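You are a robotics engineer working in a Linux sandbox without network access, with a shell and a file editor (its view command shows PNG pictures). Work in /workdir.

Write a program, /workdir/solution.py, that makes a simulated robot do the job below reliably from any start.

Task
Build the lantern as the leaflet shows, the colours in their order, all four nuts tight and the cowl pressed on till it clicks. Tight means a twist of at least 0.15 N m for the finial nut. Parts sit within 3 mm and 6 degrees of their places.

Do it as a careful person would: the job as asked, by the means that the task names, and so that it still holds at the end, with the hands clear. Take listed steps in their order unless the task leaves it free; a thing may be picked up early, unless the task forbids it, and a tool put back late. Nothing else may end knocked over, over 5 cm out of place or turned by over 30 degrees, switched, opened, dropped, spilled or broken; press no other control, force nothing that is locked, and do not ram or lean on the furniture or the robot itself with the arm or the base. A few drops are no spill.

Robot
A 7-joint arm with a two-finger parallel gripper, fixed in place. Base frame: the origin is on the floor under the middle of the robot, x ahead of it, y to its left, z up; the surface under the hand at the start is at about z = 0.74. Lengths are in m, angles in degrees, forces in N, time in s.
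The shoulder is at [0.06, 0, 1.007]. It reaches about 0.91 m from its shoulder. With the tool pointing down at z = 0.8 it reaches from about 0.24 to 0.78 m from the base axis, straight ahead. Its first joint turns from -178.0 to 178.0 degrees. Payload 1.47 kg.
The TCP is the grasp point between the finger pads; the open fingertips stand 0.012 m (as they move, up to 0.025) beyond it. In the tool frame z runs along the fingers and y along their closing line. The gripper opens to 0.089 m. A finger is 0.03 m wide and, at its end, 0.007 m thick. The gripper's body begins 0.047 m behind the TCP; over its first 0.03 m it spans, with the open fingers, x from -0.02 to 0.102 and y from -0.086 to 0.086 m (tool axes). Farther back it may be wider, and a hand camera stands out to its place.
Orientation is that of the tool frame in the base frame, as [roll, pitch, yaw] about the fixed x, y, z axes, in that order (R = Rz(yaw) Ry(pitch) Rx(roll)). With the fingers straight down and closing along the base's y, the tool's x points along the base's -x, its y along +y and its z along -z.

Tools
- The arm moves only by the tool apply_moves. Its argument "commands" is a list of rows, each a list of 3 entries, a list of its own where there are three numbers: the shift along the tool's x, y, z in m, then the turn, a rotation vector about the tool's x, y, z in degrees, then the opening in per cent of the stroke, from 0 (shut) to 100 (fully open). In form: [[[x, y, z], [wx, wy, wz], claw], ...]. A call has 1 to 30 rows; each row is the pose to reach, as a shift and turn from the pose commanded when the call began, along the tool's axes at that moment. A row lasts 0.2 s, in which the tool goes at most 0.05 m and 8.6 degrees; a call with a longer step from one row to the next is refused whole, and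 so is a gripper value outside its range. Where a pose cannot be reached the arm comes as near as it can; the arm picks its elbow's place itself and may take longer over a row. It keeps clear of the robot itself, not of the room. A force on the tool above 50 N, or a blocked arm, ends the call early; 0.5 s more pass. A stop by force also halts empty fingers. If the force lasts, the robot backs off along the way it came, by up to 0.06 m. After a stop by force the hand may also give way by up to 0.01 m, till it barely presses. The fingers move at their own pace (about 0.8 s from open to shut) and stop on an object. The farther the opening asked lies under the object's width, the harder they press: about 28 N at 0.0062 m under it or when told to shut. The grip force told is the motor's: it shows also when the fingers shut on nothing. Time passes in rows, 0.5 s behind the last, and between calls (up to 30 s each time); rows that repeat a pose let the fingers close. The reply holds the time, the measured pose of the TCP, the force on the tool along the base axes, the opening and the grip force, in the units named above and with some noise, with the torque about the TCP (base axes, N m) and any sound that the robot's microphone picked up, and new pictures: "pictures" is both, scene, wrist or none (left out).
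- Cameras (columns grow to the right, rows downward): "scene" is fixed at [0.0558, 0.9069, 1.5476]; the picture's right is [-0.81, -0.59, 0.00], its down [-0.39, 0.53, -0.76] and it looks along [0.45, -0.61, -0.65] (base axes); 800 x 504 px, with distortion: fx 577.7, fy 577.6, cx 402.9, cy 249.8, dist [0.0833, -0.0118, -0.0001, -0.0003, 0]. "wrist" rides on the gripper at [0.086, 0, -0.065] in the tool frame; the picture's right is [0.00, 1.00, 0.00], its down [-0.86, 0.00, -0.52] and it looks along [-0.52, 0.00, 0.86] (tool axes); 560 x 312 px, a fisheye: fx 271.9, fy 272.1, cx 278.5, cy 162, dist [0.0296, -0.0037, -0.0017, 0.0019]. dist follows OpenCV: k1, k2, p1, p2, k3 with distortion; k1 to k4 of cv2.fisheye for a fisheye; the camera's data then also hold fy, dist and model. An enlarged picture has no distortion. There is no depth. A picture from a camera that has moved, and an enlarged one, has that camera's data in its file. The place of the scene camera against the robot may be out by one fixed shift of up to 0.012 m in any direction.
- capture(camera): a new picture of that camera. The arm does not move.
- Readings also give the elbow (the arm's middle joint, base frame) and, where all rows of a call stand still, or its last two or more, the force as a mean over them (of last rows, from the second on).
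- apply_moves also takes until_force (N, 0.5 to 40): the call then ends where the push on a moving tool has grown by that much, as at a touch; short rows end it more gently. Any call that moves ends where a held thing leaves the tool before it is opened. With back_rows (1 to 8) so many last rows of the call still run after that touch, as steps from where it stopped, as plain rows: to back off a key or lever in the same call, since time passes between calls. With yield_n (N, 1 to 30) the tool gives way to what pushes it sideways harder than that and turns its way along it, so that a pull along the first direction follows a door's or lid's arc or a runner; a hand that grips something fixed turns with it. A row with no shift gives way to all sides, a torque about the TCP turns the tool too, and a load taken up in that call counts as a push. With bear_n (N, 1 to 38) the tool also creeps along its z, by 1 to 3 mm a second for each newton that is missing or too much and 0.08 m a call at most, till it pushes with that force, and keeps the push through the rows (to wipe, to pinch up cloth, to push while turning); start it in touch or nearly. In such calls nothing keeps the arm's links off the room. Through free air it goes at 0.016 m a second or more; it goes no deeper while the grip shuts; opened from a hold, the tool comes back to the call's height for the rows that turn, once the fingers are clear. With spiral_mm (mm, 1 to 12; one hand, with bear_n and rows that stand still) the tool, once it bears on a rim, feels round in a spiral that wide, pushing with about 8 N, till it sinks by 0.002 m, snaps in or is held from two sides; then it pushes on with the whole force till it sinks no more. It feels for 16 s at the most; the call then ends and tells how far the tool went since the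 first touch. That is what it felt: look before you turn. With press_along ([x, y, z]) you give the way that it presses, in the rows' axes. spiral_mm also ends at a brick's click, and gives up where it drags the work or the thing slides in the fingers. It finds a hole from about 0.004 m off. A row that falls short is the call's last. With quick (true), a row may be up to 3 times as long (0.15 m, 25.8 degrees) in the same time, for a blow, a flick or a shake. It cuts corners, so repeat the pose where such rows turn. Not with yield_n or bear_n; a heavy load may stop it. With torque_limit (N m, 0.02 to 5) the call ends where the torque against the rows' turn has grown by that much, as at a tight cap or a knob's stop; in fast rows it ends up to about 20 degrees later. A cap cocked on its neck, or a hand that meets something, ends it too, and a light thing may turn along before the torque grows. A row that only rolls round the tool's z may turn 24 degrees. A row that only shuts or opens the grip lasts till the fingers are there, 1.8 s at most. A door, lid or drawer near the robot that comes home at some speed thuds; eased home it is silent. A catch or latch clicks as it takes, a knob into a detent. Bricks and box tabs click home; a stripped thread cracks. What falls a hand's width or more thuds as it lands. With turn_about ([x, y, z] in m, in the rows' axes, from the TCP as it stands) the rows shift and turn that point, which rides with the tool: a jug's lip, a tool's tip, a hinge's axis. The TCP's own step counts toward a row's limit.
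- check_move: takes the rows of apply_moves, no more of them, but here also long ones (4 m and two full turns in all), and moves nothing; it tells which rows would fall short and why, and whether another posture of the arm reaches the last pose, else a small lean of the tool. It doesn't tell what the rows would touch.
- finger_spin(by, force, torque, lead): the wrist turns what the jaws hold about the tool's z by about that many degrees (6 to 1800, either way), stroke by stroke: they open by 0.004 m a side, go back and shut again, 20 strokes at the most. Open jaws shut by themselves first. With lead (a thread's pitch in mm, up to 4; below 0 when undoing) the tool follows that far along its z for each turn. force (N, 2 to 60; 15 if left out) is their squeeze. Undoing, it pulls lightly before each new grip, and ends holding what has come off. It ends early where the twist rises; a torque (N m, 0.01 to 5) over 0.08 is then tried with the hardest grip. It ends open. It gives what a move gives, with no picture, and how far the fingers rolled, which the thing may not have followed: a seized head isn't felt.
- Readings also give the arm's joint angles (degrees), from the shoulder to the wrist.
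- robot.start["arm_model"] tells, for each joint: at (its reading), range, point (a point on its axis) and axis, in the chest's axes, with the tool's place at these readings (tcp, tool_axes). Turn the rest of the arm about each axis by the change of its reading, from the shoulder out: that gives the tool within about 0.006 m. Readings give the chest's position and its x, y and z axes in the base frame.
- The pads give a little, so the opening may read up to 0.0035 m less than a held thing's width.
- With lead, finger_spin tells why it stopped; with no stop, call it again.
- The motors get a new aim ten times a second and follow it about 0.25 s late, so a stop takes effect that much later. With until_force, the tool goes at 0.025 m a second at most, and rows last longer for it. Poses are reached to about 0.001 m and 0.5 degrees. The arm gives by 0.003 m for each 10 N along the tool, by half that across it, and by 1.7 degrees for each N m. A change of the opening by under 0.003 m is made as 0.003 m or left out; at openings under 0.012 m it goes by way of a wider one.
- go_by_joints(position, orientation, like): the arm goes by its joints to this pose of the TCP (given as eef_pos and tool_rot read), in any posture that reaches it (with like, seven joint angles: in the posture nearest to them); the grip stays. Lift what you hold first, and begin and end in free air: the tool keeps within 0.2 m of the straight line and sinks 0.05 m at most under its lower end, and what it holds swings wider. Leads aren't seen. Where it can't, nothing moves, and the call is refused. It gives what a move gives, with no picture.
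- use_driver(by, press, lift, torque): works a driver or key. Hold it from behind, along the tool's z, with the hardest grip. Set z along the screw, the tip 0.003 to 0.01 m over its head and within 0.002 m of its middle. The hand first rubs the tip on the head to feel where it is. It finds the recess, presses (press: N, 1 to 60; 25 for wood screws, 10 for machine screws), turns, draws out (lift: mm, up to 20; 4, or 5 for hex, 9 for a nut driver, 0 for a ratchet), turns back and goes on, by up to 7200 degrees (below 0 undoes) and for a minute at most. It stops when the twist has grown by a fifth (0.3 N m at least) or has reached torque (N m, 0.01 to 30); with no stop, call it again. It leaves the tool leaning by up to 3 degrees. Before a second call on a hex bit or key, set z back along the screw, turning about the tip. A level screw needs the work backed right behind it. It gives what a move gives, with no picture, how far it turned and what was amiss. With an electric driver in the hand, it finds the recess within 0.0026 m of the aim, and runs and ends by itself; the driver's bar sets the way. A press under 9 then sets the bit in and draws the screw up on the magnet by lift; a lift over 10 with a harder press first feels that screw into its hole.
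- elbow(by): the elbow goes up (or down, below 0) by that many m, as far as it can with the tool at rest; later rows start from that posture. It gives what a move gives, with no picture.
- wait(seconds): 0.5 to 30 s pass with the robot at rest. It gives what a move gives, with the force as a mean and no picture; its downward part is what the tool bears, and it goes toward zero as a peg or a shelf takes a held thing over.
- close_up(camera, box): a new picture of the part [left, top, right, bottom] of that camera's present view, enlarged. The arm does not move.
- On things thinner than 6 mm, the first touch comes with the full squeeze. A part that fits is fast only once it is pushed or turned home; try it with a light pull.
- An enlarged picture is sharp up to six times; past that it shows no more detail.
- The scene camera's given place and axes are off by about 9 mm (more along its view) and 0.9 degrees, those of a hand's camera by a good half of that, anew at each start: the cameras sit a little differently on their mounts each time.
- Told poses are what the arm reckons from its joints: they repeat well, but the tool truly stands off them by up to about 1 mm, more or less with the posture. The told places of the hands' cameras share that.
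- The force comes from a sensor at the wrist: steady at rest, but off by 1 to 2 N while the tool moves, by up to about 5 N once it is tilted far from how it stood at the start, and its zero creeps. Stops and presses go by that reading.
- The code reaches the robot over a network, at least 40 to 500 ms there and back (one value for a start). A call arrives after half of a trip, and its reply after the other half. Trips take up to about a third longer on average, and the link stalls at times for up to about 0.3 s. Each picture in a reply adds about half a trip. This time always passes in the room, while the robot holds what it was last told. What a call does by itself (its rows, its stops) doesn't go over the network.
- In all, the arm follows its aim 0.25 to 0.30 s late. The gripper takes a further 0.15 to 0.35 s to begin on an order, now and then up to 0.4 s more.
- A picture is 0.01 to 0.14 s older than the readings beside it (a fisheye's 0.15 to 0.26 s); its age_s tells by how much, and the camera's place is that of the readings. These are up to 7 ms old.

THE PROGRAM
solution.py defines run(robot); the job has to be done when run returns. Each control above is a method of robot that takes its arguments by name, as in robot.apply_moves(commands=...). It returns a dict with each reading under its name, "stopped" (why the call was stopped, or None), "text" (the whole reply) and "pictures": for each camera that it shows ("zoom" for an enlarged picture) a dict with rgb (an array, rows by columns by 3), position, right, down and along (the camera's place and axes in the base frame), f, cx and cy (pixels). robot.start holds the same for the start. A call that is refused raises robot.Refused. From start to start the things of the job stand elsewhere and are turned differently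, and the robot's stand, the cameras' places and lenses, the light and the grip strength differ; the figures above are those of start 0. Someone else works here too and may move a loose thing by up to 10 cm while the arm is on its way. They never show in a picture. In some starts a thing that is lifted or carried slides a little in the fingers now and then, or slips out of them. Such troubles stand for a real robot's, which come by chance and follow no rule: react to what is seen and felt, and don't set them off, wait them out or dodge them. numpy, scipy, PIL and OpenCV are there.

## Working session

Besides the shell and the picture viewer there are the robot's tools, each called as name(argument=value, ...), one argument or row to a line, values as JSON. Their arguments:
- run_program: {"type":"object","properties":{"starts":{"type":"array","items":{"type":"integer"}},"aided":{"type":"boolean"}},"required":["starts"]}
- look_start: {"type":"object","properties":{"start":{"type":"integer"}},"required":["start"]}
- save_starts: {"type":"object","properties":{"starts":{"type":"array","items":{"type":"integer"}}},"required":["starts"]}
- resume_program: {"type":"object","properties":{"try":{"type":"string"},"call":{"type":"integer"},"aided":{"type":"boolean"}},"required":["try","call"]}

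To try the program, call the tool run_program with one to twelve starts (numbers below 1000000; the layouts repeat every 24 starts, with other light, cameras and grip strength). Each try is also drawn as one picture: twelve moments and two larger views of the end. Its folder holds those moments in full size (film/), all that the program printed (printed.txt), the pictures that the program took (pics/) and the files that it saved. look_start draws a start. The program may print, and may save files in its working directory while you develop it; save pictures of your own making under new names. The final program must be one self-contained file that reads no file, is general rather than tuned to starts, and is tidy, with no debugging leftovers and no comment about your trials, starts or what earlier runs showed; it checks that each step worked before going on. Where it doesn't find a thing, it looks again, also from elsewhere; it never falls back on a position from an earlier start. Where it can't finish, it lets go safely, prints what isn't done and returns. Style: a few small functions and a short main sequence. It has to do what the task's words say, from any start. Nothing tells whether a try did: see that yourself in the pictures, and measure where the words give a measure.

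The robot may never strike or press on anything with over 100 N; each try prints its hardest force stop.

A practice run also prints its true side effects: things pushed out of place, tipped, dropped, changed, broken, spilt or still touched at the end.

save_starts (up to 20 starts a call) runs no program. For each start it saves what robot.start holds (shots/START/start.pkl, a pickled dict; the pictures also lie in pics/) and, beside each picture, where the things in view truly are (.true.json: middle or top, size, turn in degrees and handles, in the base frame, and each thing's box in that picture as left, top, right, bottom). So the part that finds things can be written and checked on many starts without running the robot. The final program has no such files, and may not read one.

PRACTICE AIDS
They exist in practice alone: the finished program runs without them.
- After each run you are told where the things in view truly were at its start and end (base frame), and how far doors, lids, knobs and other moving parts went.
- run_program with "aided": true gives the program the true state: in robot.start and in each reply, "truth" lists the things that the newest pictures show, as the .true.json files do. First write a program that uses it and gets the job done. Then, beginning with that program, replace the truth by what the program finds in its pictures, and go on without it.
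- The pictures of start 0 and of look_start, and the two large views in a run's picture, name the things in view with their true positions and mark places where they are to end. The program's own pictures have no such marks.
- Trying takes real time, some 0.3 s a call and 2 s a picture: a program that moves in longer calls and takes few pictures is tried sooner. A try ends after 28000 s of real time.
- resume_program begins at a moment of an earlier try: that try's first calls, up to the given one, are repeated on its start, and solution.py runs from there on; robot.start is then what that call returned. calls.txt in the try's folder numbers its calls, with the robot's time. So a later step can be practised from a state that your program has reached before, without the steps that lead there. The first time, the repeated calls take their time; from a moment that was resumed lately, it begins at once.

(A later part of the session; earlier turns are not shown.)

```bash
cd /workdir && wc -l src/*.py && cat mk.sh dev/mkx.sh dev/ed.py && cat src/p0_debug.py src/p1_geometry.py src/p2_camera.py
```

```text
   38 src/p0_debug.py
  110 src/p1_geometry.py
  175 src/p2_camera.py
  146 src/p3_hand.py
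  143 src/p4_parts.py
  135 src/p5_survey.py
  140 src/p6_plan.py
   74 src/p7_bench.py
  209 src/p8_work.py
   68 src/p9_main.py
 1238 total
#!/bin/sh
cd /workdir; cat src/p1_* src/p0_* $(ls src/p[2-9]_*) $1 > solution.py; python -m py_compile solution.py
#!/bin/sh
cd /workdir; cat src/p1_* src/p0_* src/p[2-8]*_* $1 > solution.py; python -m py_compile solution.py
def sub(f,a,b):
    f='/workdir/src/'+[x for x in __import__('os').listdir('/workdir/src') if x.startswith(f)][0]
    s=open(f).read(); assert s.count(a)==1,(f,s.count(a),a); open(f,'w').write(s.replace(a,b))
def between(f,a,b,new):
    f='/workdir/src/'+[x for x in __import__('os').listdir('/workdir/src') if x.startswith(f)][0]
    s=open(f).read(); i=s.index(a); j=s.index(b,i) if b else len(s); open(f,'w').write(s[:i]+new+s[j:])
import pickle, time, traceback
KEPT = []
LEVEL = 1
def log(*a, level=1):
    with open("log%d.txt" % 2, "a") as f: print(*a, file=f)
    if level == 1:
        with open("log1.txt", "a") as f: print(*a, file=f)
def keep(view, hand):
    view.n = len(KEPT)
    KEPT.append(dict(picture=view.picture, frame=view.frame, tool=view.tool, pose=hand.pose, width=hand.width, fix=hand.camera_fix, t=hand.reply["t"], q=hand.reply["joint angles"], free=view.free > 0.5, fits=[]))
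def dump():
    pickle.dump(KEPT, open("views.pkl", "wb"))
TN={'socket':'candle socket','candle':'votive candle','post':'corner post','roof':'lantern roof','nut':'finial nut','cowl':'chimney cowl'}
class Spy:
    def __init__(self, robot): self.r=robot; self.start=robot.start; self.Refused=robot.Refused; self.truth=None; self.n=0
    def __getattr__(self, name):
        def f(**k):
            self.n+=1
            r=getattr(self.r,name)(**k)
            if r.get("truth"): self.truth=r["truth"]
            if name not in ("apply_moves","capture","close_up") or "bear_n" in k or r.get("heard"): log("    [%d]"%self.n,name,{a:b for a,b in k.items() if a!="commands"},r["text"][:900].replace("\n"," | "),level=2)
            return r
        return f
def note(hand, what, view, kind, frame, support):
    KEPT[view.n]["fits"].append((what, kind.name, frame, support))
    tr = getattr(hand.robot, "truth", None); e=""
    if isinstance(tr, dict): tr=tr.get("things")
    tr=[t for t in tr or [] if t["name"]==TN.get(kind.name,kind.name)]
    if tr:
        c=lambda t: apply(frame,np.array([[0,0,kind.height/2]]))[0]
        t=min(tr,key=lambda t:norm(t["centre"]-c(t)))
        KEPT[view.n]["truth"]=t
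        e="err %s tilt %s/%.0f"%(((c(t)-t["centre"])*1000).round(1),t.get("tilt"),lean(frame))+(" dyaw %.1f"%wrap(heading(frame)-t["yaw"],kind.period) if kind.period else "")
    log("  %s #%d [%s]" % (what, view.n, getattr(hand.robot,"n","")), (frame[:3, 3] * 1000).round(1), "sup %.2f" % support, "t %.0f" % hand.reply["t"], e)
np.set_printoptions(suppress=True, linewidth=200)
def log_truth(hand, kind):
    tr = getattr(hand.robot, "truth", None) or []
    log("  TRUTH", [(t["name"], t["centre"], t.get("tilt")) for t in tr if kind and t["name"]==TN.get(kind.name,kind.name)])
"""Build the lantern of the leaflet: socket, candle, posts, panes, roof, nuts and cowl."""
from contextlib import suppress
from dataclasses import dataclass
from itertools import product

import cv2
import numpy as np
from numpy.linalg import inv, norm
from scipy.spatial.transform import Rotation

MM = 0.001
TABLE = 0.74
HIGH = TABLE + 0.36
SHOULDER = np.array([0.06, 0.0, 1.007])
STROKE = 0.0888


class Setback(Exception):
    """A step did not work out; it may be tried again."""


class OutOfReach(Setback):
    """The arm did not get to a pose."""


# ---------------------------------------------------------------- geometry

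def pose(shift=(0, 0, 0), turn=(0, 0, 0)):
    """4 x 4 pose (or a stack of them) from a shift and a rotation vector in degrees."""
    shift = np.asarray(shift, float)
    result = np.zeros(shift.shape[:-1] + (4, 4))
    result[..., :3, :3] = Rotation.from_rotvec(np.array(turn, float), degrees=True).as_matrix()
    result[..., :3, 3] = shift
    result[..., 3, 3] = 1
    return result


def six(frame):
    """The shift and the rotation vector of a pose."""
    return np.r_[frame[:3, 3], Rotation.from_matrix(frame[:3, :3]).as_rotvec(degrees=True)]


def nudge(change):
    return pose(change[..., :3], change[..., 3:])


def apply(frame, points):
    return points @ np.swapaxes(frame[..., :3, :3], -1, -2) + frame[..., None, :3, 3]


def raised(frame, height):
    return pose((0, 0, height)) @ frame


def at_height(frame, height):
    return raised(frame, height - frame[2, 3])


def wrap(angle, period=360):
    return (angle + period / 2) % period - period / 2


def heading(frame):
    """The turn about the vertical, read from the frame's y axis."""
    return np.degrees(np.arctan2(-frame[0, 1], frame[1, 1]))


def lean(frame):
    """How far the frame's z axis leans from the vertical."""
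    return np.degrees(np.arccos(np.clip(frame[2, 2], -1, 1)))


def tool_pose(point, yaw, tilt=0.0):
    """Fingers down and camera toward yaw; a tilt swings the fingers toward the camera's side."""
    return pose(point, (0, 0, yaw)) @ pose(turn=(180, 0, 0)) @ pose(turn=(0, tilt, 0))


def to_polar(tool):
    """A tool pose as bearing and distance from the shoulder, height, roll and tilt."""
    x, y, _ = tool[:3, 3] - SHOULDER
    bearing, yaw = np.degrees(np.arctan2(y, x)), heading(tool) + 180
    tilt = np.degrees(np.arctan2(tool[2, 0], -tool[2, 2]))
    return np.array([bearing, np.hypot(x, y), tool[2, 3], wrap(yaw - bearing), tilt])


def from_polar(bearing, distance, height, roll, tilt):
    angle = np.radians(bearing)
    point = (SHOULDER[0] + distance * np.cos(angle), distance * np.sin(angle), height)
    return tool_pose(point, bearing + roll, tilt)


def ring(radius, z, centre=(0, 0), count=32):
    """A level circle of points; lengths in mm, the result in m."""
    angle = np.arange(count) * 2 * np.pi / count
    return MM * np.c_[centre[0] + radius * np.cos(angle), centre[1] + radius * np.sin(angle),
                      np.full(count, z)]


def oblong(half_x, half_y, z, centre=(0, 0)):
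    """The corners of a level rectangle; lengths in mm, the result in m."""
    return MM * np.array([(centre[0] + a * half_x, centre[1] + b * half_y, z)
                          for a, b in ((1, 1), (-1, 1), (-1, -1), (1, -1))])


def lattice(xs, ys, zs, step=5):
    """Points that fill a box; lengths in mm, the result in m."""
    axes = [np.linspace(low, high, int((high - low) / step + 0.99) + 1) for low, high in (xs, ys, zs)]
    return MM * np.stack(np.meshgrid(*axes), -1).reshape(-1, 3)


# ---------------------------------------------------------------- pictures

def camera_pose(picture):
    frame = np.eye(4)
    frame[:3] = np.array([picture[key] for key in ("right", "down", "along", "position")]).T
    frame[:3, :3] = Rotation.from_matrix(frame[:3, :3]).as_matrix()
    return frame


def shrunk(picture, focal):
    """The picture at no more than this focal length."""
    size = len(picture["rgb"])
    scale = round(size * min(1, focal / picture["f"])) / size
    rgb = cv2.resize(picture["rgb"], None, fx=scale, fy=scale, interpolation=cv2.INTER_AREA)
    centre = {key: (picture[key] + 0.5) * scale - 0.5 for key in ("cx", "cy")}
    return {**picture, **centre, "rgb": rgb, "f": picture["f"] * scale}


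class View:
    """A picture with the pose of its camera and the patches that the fingers cover."""

    def __init__(self, picture, frame):
        self.picture, self.frame = picture, frame
        self.rgb = picture["rgb"]
        self.free = np.ones(self.rgb.shape[:2], np.float32)
        self.smoothed = {}

    def pixels(self, points, frame=None):
        """Where points of the base frame show in the picture."""
        local = apply(inv(self.frame if frame is None else frame), points)
        lens, off_axis = self.picture, norm(local[..., :2], axis=-1, keepdims=True) + 1e-12
        if lens.get("model") == "fisheye":
            angle = np.arctan2(off_axis, local[..., 2:])
            radius = angle * np.polyval([*lens["dist"][::-1], 1], np.minimum(angle, 1.4) ** 2)
        else:
            radius = off_axis / np.maximum(local[..., 2:], MM)
        focal = (lens["f"], lens.get("fy", lens["f"]))
        return local[..., :2] / off_axis * radius * focal + (lens["cx"], lens["cy"])

    def cover(self, corners):
        outline = cv2.convexHull(np.clip(self.pixels(corners), -9999, 9999).astype(np.int32))
        cv2.fillConvexPoly(self.free, outline, 0.0)

    def tones(self, blur):
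        if blur not in self.smoothed:
            self.smoothed[blur] = cv2.GaussianBlur(np.sqrt(self.rgb / np.float32(255)), (0, 0), blur)
        return self.smoothed[blur]

    def sees(self, pixels):
        return sample(self.free, pixels) > 0.99


def sample(image, pixels):
    """The image's values at a table of pixel positions; zero outside it."""
    table = np.asarray(pixels, np.float32)
    values = cv2.remap(image, table.reshape(-1, table.shape[-2], 2), None, cv2.INTER_LINEAR)
    return values.reshape(table.shape[:-1] + image.shape[2:])


def edge_points(view, shape, frame, gap=6):
    """Points on the edges that a shape shows, in its own frame, with the outward normals in the
    picture and the change of colour to expect from outside to inside.

    A shape is a list of (style, change, corners): a "solid" shows the outline of its corners,
    a "stump" that outline without its foot; "top" and "under" are loops on a face that looks that way.
    """
    found, camera = [], (inv(frame) @ view.frame)[:3, 3]
    for style, change, corners in shape:
        facing = {"top": 1, "under": -1}.get(style)
        if facing and facing * (camera[2] - corners[0, 2]) < 0.2 * norm(camera - corners[0]):
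            continue
        spots = np.float32(view.pixels(apply(frame, corners)))
        order = np.arange(len(corners)) if facing else cv2.convexHull(spots, returnPoints=False)[:, 0]
        outward = np.sign(cv2.contourArea(spots[order], True)) * np.array([1, -1])
        for i, j in zip(order, np.roll(order, -1)):
            run = spots[j] - spots[i]
            at_foot = max(corners[i, 2], corners[j, 2]) == corners[:, 2].min()
            if norm(run) > 0.1 and not (style == "stump" and at_foot):
                count = int(np.clip(norm(run) / gap, 1, 100))
                found += [(corners[i] + (corners[j] - corners[i]) * (k + 0.5) / count,
                           run[::-1] * outward / norm(run), change) for k in range(count)]
    return [np.array(column) for column in zip(*found)]


def contrast(step, changes):
    """How much of a step in colour goes the expected way; all of it where no way is expected."""
    return np.where(changes.any(axis=-1), np.maximum((step * changes).sum(axis=-1), 0), norm(step, axis=-1))


def nearest_edges(view, spots, normals, changes, reach):
    """How far along each normal the best edge lies, in pixels, and whether there is one."""
    offsets = np.arange(-reach - 1.5, reach + 1.6, 0.5)
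    lines = spots[:, None] + normals[:, None] * offsets[:, None]
    tangents = (normals[:, ::-1] * (1, -1))[:, None]
    profile = sum(sample(view.tones(1.0), lines + tangents * side) for side in (-2, 0, 2)) / 3
    slope, offsets = contrast(profile[:, :-2] - profile[:, 2:], changes[:, None]), offsets[1:-1]
    best = np.argmax((slope * np.exp(-0.5 * (offsets / reach) ** 2))[:, 1:-1], axis=1) + 1
    before, peak, after = (slope[np.arange(len(best)), best + k] for k in (-1, 0, 1))
    fraction = 0.5 * (before - after) / np.minimum(before - 2 * peak + after, -1e-9)
    found = (peak >= np.maximum(before, after)) & (peak > 0.01) & view.sees(lines).all(axis=1)
    return offsets[best] + 0.5 * np.clip(fraction, -1, 1), found


def solve(misses, values, spread, scale):
    """Robust Gauss-Newton steps on misses(values), with a pull of the values toward zero."""
    for _ in range(4):
        miss = misses(values)
        slopes = np.array([misses(values + step) - miss for step in np.diag(spread) * 0.001]).T / 0.001
        weighted = slopes.T * (0.25 / (1 + (miss / scale) ** 2))
        change = np.linalg.solve(weighted @ slopes + np.eye(len(values)), weighted @ miss + values / spread)
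        values = values - change * spread
    return values


def fit_edges(views, shape, frames, values, spread, reaches):
    """Tune values till the shape lies on the pictures' edges; frames(values, view) gives the poses
    of the shape and of the camera. Returns the values and the share of the edges that were met."""
    for reach in reaches:
        matches, visible = [], 0
        for view in views:
            frame, camera = frames(values, view)
            points, normals, changes = edge_points(view, shape, view.frame @ inv(camera) @ frame)
            spots = view.pixels(apply(frame, points), camera)
            offsets, found = nearest_edges(view, spots, normals, changes, reach)
            edges = spots + normals * offsets[:, None]
            matches.append((view, points[found], edges[found], normals[found]))
            visible += view.sees(spots).sum()

        def misses(trial):
            parts = []
            for view, points, edges, normals in matches:
                frame, camera = frames(trial, view)
                parts.append(((view.pixels(apply(frame, points), camera) - edges) * normals).sum(axis=1))
            return np.concatenate(parts)

        values = solve(misses, values, spread, max(0.7, reach / 4))
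    return values, (np.abs(misses(values)) < 1.5).sum() / max(visible, 30)


def best_shift(view, shape, guess, pivot, spans):
    """The change of pose about the pivot, within the spans, that lays the shape on the most edges."""
    points, normals, changes = edge_points(view, shape, guess, gap=12)
    points = apply(inv(pivot) @ guess, points)
    step = np.clip(max(spans[:3]) / 10, 0.4 * MM, 1.5 * MM)
    steps = [step] * 3 + [np.degrees(step / norm(np.cross(axis, points), axis=1).max()) for axis in np.eye(3)]
    counts = [min(int(span / size), 20) for span, size in zip(spans, steps)]
    axes = [np.linspace(-span, span, 2 * count + 1) * (count > 0) for span, count in zip(spans, counts)]
    shifts = np.stack(np.meshgrid(*axes), -1).reshape(-1, 6)
    width = max(1.5, 0.6 * step * view.picture["f"] / norm(guess[:3, 3] - view.frame[:3, 3]))
    tones, scores = view.tones(round(width * 0.6, 1)), []
    for batch in np.array_split(shifts, len(shifts) // 2000 + 1):
        spots = view.pixels(apply(pivot @ nudge(batch), points))
        outer, inner = spots + normals * width, spots - normals * width
        strength = contrast(sample(tones, inner) - sample(tones, outer), changes)
        scores.append((strength / (strength + 0.08) * view.sees(outer) * view.sees(inner)).mean(axis=1))
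    return shifts[np.argmax(np.concatenate(scores))]


def locate(views, shape, guess, spans, spread, pivot=None):
    """The pose of a shape near a guess, and the share of its edges that the pictures bear out.

    spans and spread tell how far to search and how far the guess may be out, as shifts in mm and
    turns in degrees along the axes of the pivot.
    """
    pivot = guess if pivot is None else pivot
    units = np.array([MM] * 3 + [1] * 3)

    def frames(change, view):
        return pivot @ nudge(change) @ inv(pivot) @ guess, view.frame

    change = best_shift(views[-1], shape, guess, pivot, units * spans) if any(spans) else np.zeros(6)
    change, support = fit_edges(views, shape, frames, change, units * spread + 1e-7, (9, 5, 3, 2))
    return frames(change, views[0])[0], support
```

```bash
cd /workdir && cat src/p3_hand.py src/p4_parts.py
```

```text
# ---------------------------------------------------------------- the hand

def finger_reach(opening):
    """How far the fingertips stand beyond the TCP; the fingers swing on 55 mm links."""
    return np.sqrt(0.055 ** 2 - (opening / 2 - 0.0095) ** 2) - 0.030


def finger_boxes(opening):
    """The fingers and their links, as x, y and z ranges in the tool frame, in mm."""
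    gap, tip = opening / 2 / MM, finger_reach(opening) / MM
    right = [((-15, 15), (gap, gap + 7.5), (tip - 28, tip)),
             ((-15, 15), (gap, gap + 19), (tip - 48, tip - 26)),
             ((-18, 18), (gap, gap + 33), (tip - 60, tip - 42)),
             ((-18, 18), (gap, 0.8 * gap + 55), (-95, tip - 52))]
    return right + [(x, (-y[1], -y[0]), z) for x, y, z in right]


BODY_BOXES = [((-22, 22), (-50, 50), (-80, -47)), ((-36, 36), (-52, 52), (-125, -77)),
              ((-45, 45), (-45, 45), (-260, -125)), ((-62, -30), (-21, 21), (-130, -84)),
              ((70, 108), (-16, 16), (-95, -52)), ((35, 80), (-7, 7), (-125, -75))]


class Hand:
    """Moves the tool to poses of the base frame, and takes pictures with its camera."""

    def __init__(self, robot):
        self.robot, self.heard = robot, ""
        self.note(robot.start)
        self.aim = self.pose.copy()
        self.opening, self.load = STROKE, None
        self.lens = robot.start["pictures"]["wrist"]
        self.mount = inv(self.pose) @ camera_pose(self.lens)
        self.camera_fix = np.eye(4)

    def note(self, reply):
        self.reply, self.width = reply, reply["width"]
        self.heard += str(reply.get("heard", ""))
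        self.pose = pose(reply["eef_pos"], Rotation.from_euler("xyz", reply["tool_rot"], True).as_rotvec(True))
        return reply

    def call(self, control, **arguments):
        """Use a control that moves the tool by itself."""
        self.note(getattr(self.robot, control)(**arguments))
        self.aim = self.pose.copy()
        return self.reply

    def rows(self, path):
        changes = [six(inv(self.aim) @ frame) for frame in path]
        return [[list(change[:3]), list(change[3:]), 100 * self.opening / STROKE] for change in changes]

    def path(self, start, goal, step):
        """Poses on an arc round the shoulder, turning the way that the last joint allows."""
        first, last = to_polar(start), to_polar(goal)
        joint = self.reply["joint angles"][6]
        if start is self.aim:
            first[3] = wrap(first[3] + joint) - joint
        last[0] = first[0] + wrap(last[0] - first[0])
        bearing, distance, height, roll, tilt = last - first
        length = norm([np.radians(bearing) * max(first[1], last[1]), distance, height])
        count = int(max(length / step, norm([bearing + roll, tilt]) / 7.5)) + 1
        return [from_polar(*(first + (last - first) * k / count)) for k in range(1, count + 1)]

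    def follow(self, path, **options):
        """Run through the poses; tells whether the tool got to the end."""
        while path:
            count = 22 if len(path) > 30 or norm(six(inv(self.aim) @ path[-1])[3:]) > 120 else 30
            stretch, path = [self.aim] + path[:count], path[count:]
            self.note(self.robot.apply_moves(commands=self.rows(stretch[1:]), **options))
            log("    move", np.round(self.pose[:3, 3] / MM, 1), self.reply["wrist_force"], self.width, (self.reply["stopped"] or "")[:90], self.reply.get("heard", ""), level=2)  #dbg
            self.aim = stretch[-1]
            if "out of reach" in self.reply["text"]:
                log("  NOTE", self.reply["text"][self.reply["text"].index("out of reach"):][:200].replace("\n", "|"), self.reply["joint angles"])  #dbg
                self.aim = self.pose.copy()
                raise OutOfReach("the arm does not get there")
            if self.reply["stopped"]:
                self.aim = self.stopping_place(stretch)
                return False
        return True

    def stopping_place(self, stretch):
        """The pose on the stretch that lies nearest to the tool."""
        places = [a @ nudge(six(inv(a) @ b) * share) for a, b in zip(stretch, stretch[1:])
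                  for share in np.linspace(0, 1, 21)]
        misses = [norm(six(inv(self.pose) @ place) * [1, 1, 1, MM, MM, MM]) for place in places]
        return places[np.argmin(misses)] if min(misses) < 3 * MM else self.pose.copy()

    def glide(self, *goals, step=0.035):
        """Go through free air by way of the goals, and come to rest."""
        path, start = [], self.aim
        for goal in goals:
            path += self.path(start, goal, step)
            start = goal
        if not self.follow(path + [start] * 2):
            raise Setback("the arm was stopped: " + self.reply["stopped"])
        miss = six(inv(self.aim) @ self.pose)
        log("    miss", (miss * ([1000] * 3 + [1] * 3)).round(2), level=2)  #dbg
        if norm(miss[:3]) > 0.004 or norm(miss[3:]) > 2:
            self.aim = self.pose.copy()
            raise OutOfReach("the arm fell short")
        self.aim = self.aim @ nudge(0.3 * miss)

    def head_for(self, *goals):
        """Glide as far toward the goals as the arm gets."""
        with suppress(OutOfReach):
            self.glide(*goals, step=0.045)

    def straighten(self):
        """Where the elbow has strayed or the wrist has flipped, go back to the plain posture."""
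        _, _, elbow, _, wrist, _, _ = self.reply["joint angles"]
        if max(abs(elbow), abs(wrist)) > 30:
            log("  NOTE straighten", self.reply["joint angles"], self.reply["t"], level=2)  #dbg
            self.head_for(*climb(self.aim, HIGH))
            bearing = float(np.clip(to_polar(self.aim)[0], -90, 90))
            with suppress(self.robot.Refused):
                self.call("go_by_joints", position=list(from_polar(bearing, 0.45, HIGH, 0, 0)[:3, 3]),
                          orientation=[180, 0, bearing], like=[bearing, -15, 0, 115, 0, 80, 0])

    def feel(self, goal, force, step=0.004):
        """Go to the goal unless something resists with this force; tells whether the way was free."""
        return self.follow(self.path(self.aim, goal, step), until_force=force)

    def set_opening(self, opening, pause=0):
        """Open or shut the fingers, after a pause of so many rows."""
        rows = self.rows([self.aim] * pause)
        self.opening = float(np.clip(opening, 0, STROKE))
        self.note(self.robot.apply_moves(commands=rows + self.rows([self.aim])))

    def look(self, points=None):
        """A picture of the hand's camera, enlarged to the given points if there are any."""
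        if points is None:
            picture = self.robot.capture(camera="wrist")["pictures"]["wrist"]
        else:
            spots = View(self.lens, self.pose @ self.mount @ self.camera_fix).pixels(points)
            size = np.array(self.lens["rgb"].shape[1::-1])
            low = np.clip(spots.min(axis=0), 0, size - 40)
            high = np.clip(spots.max(axis=0), low + 40, size)
            picture = self.robot.close_up(camera="wrist", box=[int(v) for v in (*low, *high)])["pictures"]["zoom"]
            picture = shrunk(picture, 600)
        view = View(picture, camera_pose(picture) @ self.camera_fix)
        view.tool = camera_pose(picture) @ inv(self.mount)
        for xs, ys, zs in finger_boxes(self.width):
            view.cover(apply(view.tool, lattice(*(np.add(span, (-1, 1)) for span in (xs, ys, zs)), step=999)))
        keep(view, self)  #dbg
        return view


# ---------------------------------------------------------------- the parts

@dataclass(eq=False)
class Kind:
    """What is known of a sort of part, in mm. Its frame stands at the middle of its foot, z up."""
    name: str
    looks: list                 # (material, points): what a survey sees at these points
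    bulk: np.ndarray            # points that the hand has to keep clear of
    shape: list = None          # its edges, for edge_points
    period: float = 0           # it looks alike after this turn; 0 for a round part
    width: float = 0            # what it measures between the fingers
    band: tuple = None          # the heights between which the fingers touch it
    rest: float = 0             # how high its foot stands above the table where it is laid out
    stand: np.ndarray = None    # its share of the rack that it stands in
    lift: float = 10            # how far it has to go straight up to come free
    travel: float = 0           # how far above its seat it first meets the lantern
    proud: float = 0            # how far above its seat it stays till it is screwed or pressed home
    guises: tuple = ()          # (pose over the table, period, looks) for other ways in which it may be found
    leans: tuple = (0,)         # the angles from upright at which it can come to rest

    @property
    def slack(self):
        """How far it can slide in the fingers, in m."""
        return (self.band[1] - self.band[0]) * MM

    @property
    def height(self):
        return self.bulk[:, 2].max()

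    @property
    def outline(self):
        return np.vstack([corners for _, _, corners in self.shape])

    def spot(self, frame, height):
        """The level pose under the middle of the part, at this height."""
        x, y, _ = apply(frame, np.array([[0, 0, self.height / 2]]))[0]
        return pose((x, y, height), (0, 0, heading(frame)))

    def resting(self, angle):
        """Its pose on a table at the origin, with its top leaning toward x by the angle."""
        frame = pose(turn=(0, angle, 0)) @ pose((0, 0, -self.height / 2))
        return raised(frame, -apply(frame, self.outline)[:, 2].min())


@dataclass
class Load:
    """A part in the fingers."""
    kind: Kind
    held: np.ndarray            # its pose in the tool's frame
    origin: np.ndarray          # where it was taken from


def disc(radius, z):
    return np.vstack([ring(radius, z, count=12), ring(radius / 2, z, count=6)])


def border(half_x, half_y, z, step=20):
    points = lattice((-half_x, half_x), (-half_y, half_y), (z, z), step)
    return points[(np.abs(points[:, :2]) / MM > (half_x - 0.1, half_y - 0.1)).any(axis=1)]


def lathe(*profile, centre=(0, 0), count=32):
    """Points on a round body, from (radius, height) pairs."""
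    return np.vstack([ring(radius, z, centre, count) for radius, z in profile])


def block(half_x, half_y, *heights):
    return np.vstack([oblong(half_x, half_y, z) for z in heights])


def pane(colour, tint):
    return Kind(colour + " pane", period=180, width=4, band=(70, 100), rest=12, lift=45, travel=100,
                looks=[(colour, lattice((-33, 33), (0, 0), (52, 88), 20)),
                       ("not " + colour, lattice((-52, 52), (0, 0), (68, 88), 104)),
                       ("wood", lattice((-44, 44), (-16, 16), (12, 12), 88))],
                bulk=lattice((-41, 41), (-2, 2), (10, 100), 8), stand=lattice((-50, 50), (-25, 25), (13, 13), 8),
                shape=[("stump", np.array(tint), np.vstack([block(41.3, 1.8, 20, 98), oblong(39.7, 1.7, 99.5)])),
                       ("top", ANY, oblong(39.7, 1.7, 99.5))])


# Changes of colour across an edge, from outside to inside.
ANY, DARKER = np.zeros(3), np.full(3, -0.58)
WARMER, CREAMIER = np.array([0.6, 0.2, -0.8]), np.array([0.75, 0.3, -0.55])

CORNERS = [(48, 48), (48, -48), (-48, 48), (-48, -48)]
RECESSES = [("top", DARKER, ring(23.14, 18))] + [("top", DARKER, oblong(10.38, 10.38, 18, at)) for at in CORNERS]
ROD_TIPS = [("stump", WARMER, lathe((3, 120), (3, 132), (2, 134), centre=at, count=16)) for at in CORNERS]
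LEANING = pose(turn=(0, 30, 0))

LEAFLET = Kind("leaflet", period=360, bulk=apply(LEANING, lattice((0, 0), (-210, 210), (0, 297), 10)),
               looks=[("paper", apply(LEANING, lattice((0, 0), (-200, 200), (8, 8), 20))),
                      ("table", lattice((-15, -15), (-200, 200), (0, 0), 40)),
                      ("table", lattice((20, 40), (-235, 235), (0, 0), 470))])
BASE = Kind("base", period=90, shape=[("solid", DARKER, block(74.8, 74.8, 0, 10))],
            looks=[("black", border(66, 66, 16)), ("black", disc(40, 16)), ("not black", border(85, 85, 16))],
            bulk=np.vstack([lattice((-75, 75), (-75, 75), (18, 18), 8)]
                           + [ring(3, z, at, 6) for at in CORNERS for z in range(22, 135, 8)]))
SOCKET = Kind("socket", leans=(0, 90, 180), width=44.5, band=(6.5, 20), travel=4, bulk=lathe((22.3, 0), (22.3, 10), (22.3, 20)),
              looks=[("brass", ring(17, 16, count=12)), ("table", ring(33, 4, count=12))],
              shape=[("solid", WARMER, lathe((21.3, 0), (22.3, 1), (22.3, 19.2))), ("top", ANY, ring(21.9, 19.7)),
                     ("top", DARKER, ring(19.3, 19.7))])
CANDLE = Kind("candle", leans=(0, 90), width=37, band=(21, 43), travel=17,
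              looks=[("wax", disc(12, 40)), ("table", ring(36, 24, count=12))],
              bulk=lathe((18.5, 0), (18.5, 15), (18.5, 30), (18.5, 45), (1, 54)),
              shape=[("solid", CREAMIER, lathe((17.1, 0), (18.5, 1.4), (18.5, 42.3), (16, 45)))])
POST_LOOKS = [("black", lattice((0, 0), (0, 0), (10, 100), 30)), ("not black", ring(24, 100, count=12))]
POST = Kind("post", leans=(0, 90), period=90, width=20, band=(72, 105), rest=25, lift=45, travel=120,
            looks=POST_LOOKS + [("wood", ring(22, 0, count=12))],
            guises=[(pose(), 0, POST_LOOKS + [("table", ring(30, 0, count=12))]),
                    (pose((-0.0525, 0, 0.01), (0, 90, 0)), 180,
                     [("black", lattice((-4, -4), (0, 0), (6, 99), 16)), ("not black", lattice((-4, -4), (-24, 24), (5, 100), 48)),
                      ("not black", lattice((-4, -4), (0, 0), (-18, 123), 141))])],
            bulk=lattice((-10, 10), (-10, 10), (0, 105), 10), stand=lattice((-30, 30), (-30, 30), (0, 0), 8),
            shape=[("solid", DARKER, np.vstack([oblong(9, 9, 0), block(10, 10, 1, 105)])),
                   ("top", DARKER, oblong(3.4, 3.4, 105))])
GREEN, RED = pane("green", (-0.8, 0.3, -0.5)), pane("red", (0.3, -0.75, -0.55))
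YELLOW, BLUE = pane("yellow", (0.35, 0.25, -0.9)), pane("blue", (-0.7, -0.6, 0.35))
PANES = (GREEN, RED, YELLOW, BLUE)
ROOF = Kind("roof", period=90, width=32, band=(31, 52), travel=16,
            looks=[("copper", border(62, 62, 4)), ("table", border(80, 80, 4))],
            bulk=np.vstack([lattice((-70, 70), (-70, 70), (6, 6), 8), lathe((28, 16), (16, 28), (16, 40), (16, 52))]
                           + [border(70, 70, z, 10) for z in range(-100, 0, 10)]),
            shape=[("solid", WARMER, block(70, 70, 0, 5)), ("top", DARKER, ring(12.85, 52))]
            + [("top", DARKER, ring(3.8, 5, at, 16)) for at in CORNERS])
NUT = Kind("nut", leans=(0, 90, 180), width=24.6, band=(1.5, 11), travel=10, proud=6.2, bulk=lathe((12.3, 0), (12.3, 11), (3, 19)),
           looks=[("brass", disc(6, 12)), ("table", ring(20, 4, count=12))],
           shape=[("solid", WARMER, lathe((12.3, 0), (12.3, 10.9), (9.7, 14.9), (7.9, 16.6), (5.6, 17.8), (2.9, 18.6))),
                  ("under", DARKER, ring(3.2, 0))])
COWL = Kind("cowl", leans=(0, 90, 180), width=41.6, band=(2, 15), travel=10, proud=1.5, bulk=lathe((21, 0), (21, 14), (4, 27)),
            looks=[("copper", ring(14, 16, count=12)), ("table", ring(31, 4, count=12))],
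            shape=[("solid", WARMER, lathe((20.4, 0), (20.8, 14.1))), ("top", ANY, ring(20.8, 14.1)),
                   ("top", ANY, ring(3.2, 26.9, count=16)), ("under", ANY, ring(16.2, 0))])

# The leaflet's steps: each part with its seat on the base; x points toward the leaflet, y to the left.
STEPS = [(kind, pose(np.multiply(seat, MM), (0, 0, turn))) for kind, seat, turn in (
    [(SOCKET, (0, 0, 14), 0), (CANDLE, (0, 0, 17.5), 0)]
    + [(POST, (*at, 14), 0) for at in CORNERS]
    + [(GREEN, (0, 48, 18), 0), (RED, (48, 0, 18), 90), (YELLOW, (0, -48, 18), 0), (BLUE, (-48, 0, 18), 90)]
    + [(ROOF, (0, 0, 119), 0)]
    + [(NUT, (*at, 125), 0) for at in CORNERS]
    + [(COWL, (0, 0, 161), 0)])]
```

```bash
cd /workdir && cat src/p5_survey.py src/p6_plan.py src/p7_bench.py
```

```text
# ---------------------------------------------------------------- finding things on the table

# Ranges of lightness, strength of colour and hue, all measured against the table's colour.
MATERIALS = {"table": ((-0.6, 0.5), (-1, 0.07), (-999, 999)), "black": ((-9, -0.8), (-1, 0.3), (-999, 999)),
             "paper": ((-0.3, 9), (0.07, 0.35), (10, 75)), "wax": ((0.15, 9), (0.1, 0.45), (40, 85)),
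             "copper": ((-9, 9), (0.45, 9), (32, 54)), "brass": ((-9, 9), (0.3, 9), (60, 88)),
             "yellow": ((-9, 9), (0.4, 9), (60, 82)), "green": ((-9, 9), (0.2, 9), (84, 165)),
             "blue": ((-9, 9), (0.2, 9), (-130, -25)), "red": ((-9, 9), (0.4, 9), (-15, 33)),
             "wood": ((-0.7, 0.7), (0.35, 0.9), (44, 64))}


def log_colours(view):
    return np.log(cv2.GaussianBlur(view.rgb + np.float32(8), (0, 0), 0.7))


def table_colour(views, centre):
    """The commonest colour in the arm's working range toward the centre."""
    points = apply(pose((SHOULDER[0], 0, TABLE), (0, 0, to_polar(pose(centre))[0])), lattice((380, 700), (-300, 300), (0, 0), 25))
    colours = np.vstack([sample(log_colours(view), view.pixels(points))[view.sees(view.pixels(points))]
                         for view in views])
    red, green, blue = colours.T
    traits = np.c_[red - green, blue - green, green / 8]
    alike = norm(traits[:, None] - traits, axis=2) < 0.05
    return np.median(colours[alike[np.argmax(alike.sum(axis=1))]], axis=0)


def materials(view, colour):
    """For each material, the pixels that show it."""
    red, green, blue = np.moveaxis(log_colours(view) - colour, -1, 0)
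    traits = green, np.hypot(red - green, green - blue), np.degrees(np.arctan2(green - blue, red - green))
    masks = {name: np.all([(low < trait) & (trait < high) for trait, (low, high) in zip(traits, ranges)], axis=0)
             for name, ranges in MATERIALS.items()}
    masks.update({"not " + name: ~mask for name, mask in masks.items()})
    return {name: mask * view.free for name, mask in masks.items()}


class Survey:
    """Maps of what the table holds, made from several pictures."""
    CELL = 0.004

    def __init__(self, views, centre):
        self.views, self.spots, self.maps = views, {}, {}
        steps = np.arange(-0.7, 0.7, self.CELL)
        self.grid = np.dstack(np.meshgrid(centre[0] + steps, centre[1] + steps, 0.0))
        self.colour = table_colour(views, centre)
        self.masks = [materials(view, self.colour) for view in views]
        top = cv2.morphologyEx(np.uint8(self.share("table", TABLE) > 0.5), cv2.MORPH_OPEN, np.ones((9, 9)))
        patches = cv2.findContours(top, cv2.RETR_EXTERNAL, cv2.CHAIN_APPROX_SIMPLE)[0]
        outline = cv2.convexHull(np.vstack([patch for patch in patches if cv2.contourArea(patch) > top.sum() / 20]))
        self.room = cv2.erode(cv2.fillConvexPoly(np.zeros_like(top), outline, 1), np.ones((7, 7)))

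    def share(self, material, height):
        """For each cell, the share of the pictures that show this material at this height."""
        level = round(height / self.CELL)
        if level not in self.spots:
            self.spots[level] = [np.float32(view.pixels(self.grid + (0, 0, level * self.CELL))) for view in self.views]
        if (material, level) not in self.maps:
            shown = sum(sample(masks[material], spots) for masks, spots in zip(self.masks, self.spots[level]))
            seen = sum(sample(view.free, spots) for view, spots in zip(self.views, self.spots[level]))
            self.maps[material, level] = shown / np.maximum(seen, 1)
        return self.maps[material, level]

    def fit(self, looks, stance):
        """For each cell, how well the pictures agree with a part that stands or lies there in this way."""
        score = np.float32(self.room | (looks is LEAFLET.looks))
        for material, points in looks:
            score *= sum(np.roll(self.share(material, z), (-round(y / self.CELL), -round(x / self.CELL)), (0, 1))
                         for x, y, z in apply(stance, points)) / len(points)
        return cv2.GaussianBlur(score, (0, 0), 0.6)

    def occupy(self, points):
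        """Rule out the room that these points take up."""
        for column, row in np.rint((points[:, :2] - self.grid[0, 0, :2]) / self.CELL).astype(int):
            cv2.circle(self.room, (column, row), 3, 0, -1)

    def find(self, kind, count, doubts=()):
        """The likeliest poses of such parts; the doubted places count for less."""
        guises = [(pose((0, 0, kind.rest * MM)), kind.period * (kind is not POST), kind.looks), *kind.guises]
        ways = [(looks, pose((0, 0, TABLE), (0, 0, yaw)) @ stance)
                for stance, period, looks in guises for yaw in range(0, max(period, 1), 4)]
        scores = np.array([self.fit(*way) for way in ways])
        best, found = scores.max(axis=0), []
        for place in doubts:
            best[norm(self.grid[..., :2] - place[:2], axis=2) < 0.025] *= 0.6
        while len(found) < count and best.max() > 0.12:
            cell = np.unravel_index(np.argmax(best), best.shape)
            log("  find", kind.name, "%.2f" % best[cell], self.grid[cell].round(3), "lean %.0f" % lean(ways[scores.argmax(axis=0)[cell]][1]), level=2)  #dbg
            found.append(pose(self.grid[cell]) @ ways[scores.argmax(axis=0)[cell]][1])
            self.occupy(apply(found[-1], kind.bulk))
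            best *= self.room
        return found


def look_round(hand, centre, shift):
    """Pictures of the whole table, from far and near by turns; shift moves the viewpoints."""
    bearings = to_polar(tool_pose(centre, 0))[0] + np.arange(-60, 46, 15) + 5 * shift
    if to_polar(hand.aim)[0] > bearings.mean():
        bearings = bearings[::-1]
    views = []
    for k, bearing in enumerate(bearings):
        distance, tilt = (0.47, 38) if k % 2 else (0.39, 26)
        hand.head_for(from_polar(bearing, distance + 0.03 * shift, HIGH, 0, tilt))
        views.append(hand.look())
    return views


def viewpoint(point, distance, yaw, tilt):
    """The tool pose from which the camera sees the point at this distance, clear of the fingers."""
    sight = np.array([0.086, 0, -0.065]) + distance * np.array([-0.4, 0, 0.917])
    return tool_pose(point, yaw, tilt) @ pose(-sight)


def calibrate(hand, base, far_views):
    """Find out how the camera truly sits on the hand, from views all round the base.
    Returns the base's pose."""
    centre, bearing, views = raised(base, 0.04)[:3, 3], to_polar(base)[0], []
    for distance, roll, tilt, aside in ((0.34, 0, 25, 0), (0.29, 0, 0, 0.12), (0.28, -45, 0, 0), (0.28, -135, 0, 0),
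                                        (0.36, -90, 0, 0), (0.29, 0, 0, -0.12), (0.28, 45, 0, 0), (0.28, 135, 0, 0)):
        hand.head_for(viewpoint(centre, distance, bearing + roll, tilt) @ pose((0, aside, 0)))
        views.append(hand.look(apply(base, np.vstack([oblong(85, 85, 10), oblong(55, 55, 134)]))))

    def frames(values, view):
        return base @ nudge(values[:6]), view.frame @ nudge(values[6:])

    spread = np.array([0.02, 0.02, 0.0005, 0.1, 0.1, 5, 0.01, 0.01, 0.01, 0.6, 0.6, 0.6])
    values, _ = fit_edges(far_views, BASE.shape, frames, np.zeros(12), spread, (9, 5))
    values, _ = fit_edges(views, BASE.shape, frames, values, spread, (30, 15, 8))
    values, support = fit_edges(views, RECESSES + ROD_TIPS, frames, values, spread, (14, 8, 5, 3, 3, 2))
    log("calibrated", (values * np.tile([1000] * 3 + [1] * 3, 2)).round(2), "%.2f" % support, six(base @ nudge(values[:6])).round(4))  #dbg
    if support < 0.4:
        raise Setback("the base did not show clearly")
    hand.camera_fix = hand.camera_fix @ nudge(values[6:])
    return base @ nudge(values[:6])


# ---------------------------------------------------------------- choosing how to hold things

TILTS = (-31, 66)           # how far the tool may tilt near the table
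HOPELESS = 100              # the price of what cannot be done


def wrist(tool):
    """Where the arm's wrist joint stands for a pose of the tool."""
    flange = tool[:3, 3] - 0.247 * tool[:3, 2]
    inward = SHOULDER - flange
    inward -= (inward @ tool[:3, 2]) * tool[:3, 2]
    return flange + 0.076 * inward / norm(inward)


def overreach(tool):
    """By how much the pose lies beyond the arm's comfortable reach; below zero within it."""
    return norm(wrist(tool) - SHOULDER) - 0.622


def strain(tool):
    """A price for stretching the arm beyond its comfortable reach."""
    return (max(overreach(tool), 0) / 0.004) ** 2 + HOPELESS * (overreach(tool) > 0.023)


def within_reach(tool):
    """The pose, drawn in toward the shoulder as far as need be."""
    place = to_polar(tool)
    while overreach(from_polar(*place)) > 0 and place[1] > 0.3:
        place[1] -= 2 * MM
    return from_polar(*place)


def climb(tool, height):
    """The way up from a pose to a height: straight, as long as the arm reaches."""
    levels = np.linspace(tool[2, 3], max(height, tool[2, 3]), 5)[1:]
    return [within_reach(at_height(tool, level)) for level in levels]


def above_table(tool, width, table):
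    """The pose, raised as far as the hand needs to grip at this width without touching the table."""
    corners = np.vstack([lattice(*box, step=999) for box in finger_boxes(width) + BODY_BOXES])
    return raised(tool, max(0, table + 1.5 * MM - apply(tool, corners)[:, 2].min()))


def clearance(tool, opening, obstacles):
    """The least distance from the hand and the wrist to the obstacles' points."""
    joint = wrist(tool)
    room = min(norm(obstacles - joint, axis=1).min() - 0.095, joint[2] - TABLE - 0.055)
    points = apply(inv(tool), obstacles[norm(obstacles - tool[:3, 3], axis=1) < 0.3])[:, None] / MM
    boxes = np.array(finger_boxes(opening) + BODY_BOXES)
    outside = np.maximum(boxes[..., 0] - points, points - boxes[..., 1])
    return (MM * (norm(np.maximum(outside, 0), axis=-1) + np.minimum(outside.max(axis=-1), 0))).min(initial=room)


def awkwardness(tool, rise, opening, obstacles):
    """A price for a pose from which the tool has to rise straight: high if it is out of reach or
    cramped, a little if it is rolled or tilted, and more if the tilt stretches the wrist out."""
    _, _, _, roll, tilt = to_polar(tool)
    price = (roll / 100) ** 2 + 10 * (abs(roll) > 150) + abs(tilt) / 10
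    price += (max(0, tilt * np.cos(np.radians(roll)) - 25) / 10) ** 2
    price += max(strain(tool), strain(raised(tool, rise)))
    price += HOPELESS * (abs(roll) > 168 or not TILTS[0] < tilt < TILTS[1])
    if price < HOPELESS:
        room = clearance(tool, opening, obstacles)
        price += (max(0, 0.014 - room) / 0.003) ** 2 + HOPELESS * (room < 0)
    return price


def grasp(kind, frame, yaw, tilt):
    """The tool pose at which the pads lie on the part's band, or on its waist if it has fallen over."""
    low, high = np.multiply(kind.band, MM)
    tip = finger_reach(kind.width * MM)
    if lean(frame) > 20:
        tool = tool_pose(apply(frame, np.array([[0, 0, high / 2]]))[0], yaw, tilt) @ pose((0, 0, 0.009 - tip))
        return above_table(tool, kind.width * MM, apply(frame, kind.outline)[:, 2].min())
    tool = tool_pose(frame[:3, 3], yaw, tilt) @ pose((0.3 * tilt * MM, 0, (high - low) / 2 - tip))
    corners = apply(tool, np.array([[-0.015, 0, tip], [0.015, 0, tip]]))
    return raised(tool, frame[2, 3] + low - corners[:, 2].min())


def likenesses(frame, period):
    """The poses in which a part of this period looks the same as in the given one."""
    return [frame @ pose(turn=(0, 0, turn)) for turn in np.arange(0, 360, period or 15)]


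def cheapest(options):
    return min(options, key=lambda option: option[0])


def best_seating(kind, seat, held, obstacles):
    """The price and the pose of the seat's likeness that the hand can best put the held part in."""
    rise, opening = kind.travel * MM + kind.slack, (kind.width + 10) * MM
    return cheapest([(awkwardness(frame @ inv(held), rise, opening, obstacles), frame)
                     for frame in likenesses(seat, kind.period)])


def best_parking(load, spots, obstacles):
    """The price and the pose in which the load is best put on one of the spots: as upright as can be."""
    kind, options = load.kind, []
    for rank, spot in enumerate(spots):
        for angle, place in product(kind.leans, likenesses(spot, 0)):
            if angle < lean(load.origin) + 20:
                frame = place @ kind.resting(angle)
                tool = above_table(frame @ inv(load.held), kind.width * MM, spot[2, 3])
                price = rank / 3 + angle / 3 + awkwardness(tool, 0.05, (kind.width + 12) * MM, obstacles)
                options.append((price, frame))
    return cheapest(options)


def sequel(kind, frame, seat, tool, obstacles):
    """A price for what has to follow a grasp: righting the part, taking it anew, or seating it."""
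    tilt = to_polar(tool)[4]
    if lean(frame) > 20:
        righting = (lean(frame) if lean(frame) < 135 else 90) * np.sign(-tool[:3, 1] @ frame[:3, 1])
        return 30 * (not TILTS[0] < tilt + righting < TILTS[1])
    if kind.period:
        return best_seating(kind, seat, inv(tool) @ frame, obstacles)[0]
    return 8 * (abs(tilt) > 2)


def best_grasp(kind, frame, seat, obstacles):
    """The price, yaw and tilt of the best way to take a part, and its pose as that grasp sees it."""
    if abs(frame[2, 2]) > 0.9:
        ways = [(heading(like), frame if kind is ROOF else like)
                for like in likenesses(frame, 0 if kind is ROOF else kind.period)]
    else:
        ways = [(heading(frame), frame), (heading(frame) + 180, frame)]
    options = []
    for tilt in sorted(range(-30, 61, 5), key=abs):
        for yaw, like in ways:
            tool = grasp(kind, like, yaw, tilt)
            price = awkwardness(tool, kind.lift * MM, (kind.width + 14) * MM, obstacles)
            if price < HOPELESS:
                price += sequel(kind, like, seat, tool, obstacles)
            options.append((price, yaw, tilt, like))
        if cheapest(options)[0] < abs(tilt) / 10 + 0.5:
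            break
    return cheapest(options)


# ---------------------------------------------------------------- the workbench

class Bench:
    """What stands where: the base, the parts that are fitted, the loose ones and the fixtures."""

    def __init__(self, hand):
        self.hand = hand
        camera = camera_pose(hand.robot.start["pictures"]["scene"])
        self.centre = camera[:3, 3] + camera[:3, 2] * (TABLE - camera[2, 3]) / camera[2, 2]
        self.base, self.surveys = None, 0
        self.loose, self.fitted, self.fixtures = [], [], []
        self.doubts = []            # places where a part seemed to be, but was not
        self.upset = set()          # the kinds of part that may have fallen over

    def survey(self):
        """Look over the table for all that is still to be fitted."""
        hand = self.hand
        hand.head_for(*climb(hand.aim, HIGH))
        hand.straighten()
        views = look_round(hand, self.centre, (0, 1, -1)[self.surveys % 3])
        self.surveys += 1
        if self.base is None:
            self.set_out(views)
        survey = Survey(views, self.centre)
        survey.occupy(apply(self.base, BASE.bulk))
        self.bare = survey.grid[::9, ::9][cv2.erode(survey.room, np.ones((31, 31)))[::9, ::9] > 0]
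        wanted = [kind for kind, _ in STEPS[len(self.fitted):]]
        self.loose = []
        for kind in sorted(set(wanted), key=lambda kind: (not kind.rest, -kind.width, kind.name)):
            if not kind.rest and self.fixtures:
                survey.occupy(np.vstack(self.fixtures))
            self.loose += [(kind, raised(frame, self.top - TABLE))
                           for frame in survey.find(kind, wanted.count(kind), self.doubts)]
        if self.surveys == 1:
            self.fixtures += [apply(frame, kind.stand) for kind, frame in self.loose if kind.rest]

    def set_out(self, views):
        """Find the base and the leaflet, and turn the base's frame toward the leaflet."""
        survey = Survey(views, self.centre)
        bases, leaflets = survey.find(BASE, 1), survey.find(LEAFLET, 1)
        if not bases:
            raise Setback("the base was not found")
        base = calibrate(self.hand, bases[0], views)
        ahead = to_polar(base)[0]
        if leaflets and abs(wrap(heading(leaflets[0]) - ahead)) < 70:
            ahead = heading(leaflets[0])
        self.base = min(likenesses(base, 90), key=lambda frame: abs(wrap(heading(frame) - ahead)))
        self.top = self.base[2, 3]
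        self.fixtures = [apply(frame, LEAFLET.bulk) for frame in leaflets]
        for view in views:
            view.frame = camera_pose(view.picture) @ self.hand.camera_fix

    def obstacles(self):
        things = [(BASE, self.base)] + self.fitted + self.loose
        return np.vstack([apply(frame, kind.bulk) for kind, frame in things] + self.fixtures)

    def free_spots(self):
        """Bare places in easy reach, the best first."""
        obstacles = self.obstacles()[::3, :2]

        def price(spot):
            room = norm(obstacles - spot[:2], axis=1).min()
            return abs(norm((spot - SHOULDER)[:2]) - 0.52) + 0.3 * norm((spot - self.centre)[:2]) - 5 * min(room, 0.11)

        return [pose(spot + (0, 0, self.top)) for spot in sorted(self.bare, key=price)[:10]]

    def pop(self, kind):
        """Take the nearest loose part of a kind off the list."""
        choices = [k for k, (other, _) in enumerate(self.loose) if other is kind]
        if not choices:
            raise Setback(f"no {kind.name} was found")
        return self.loose.pop(min(choices, key=lambda k: to_polar(self.loose[k][1])[1]))[1]
```

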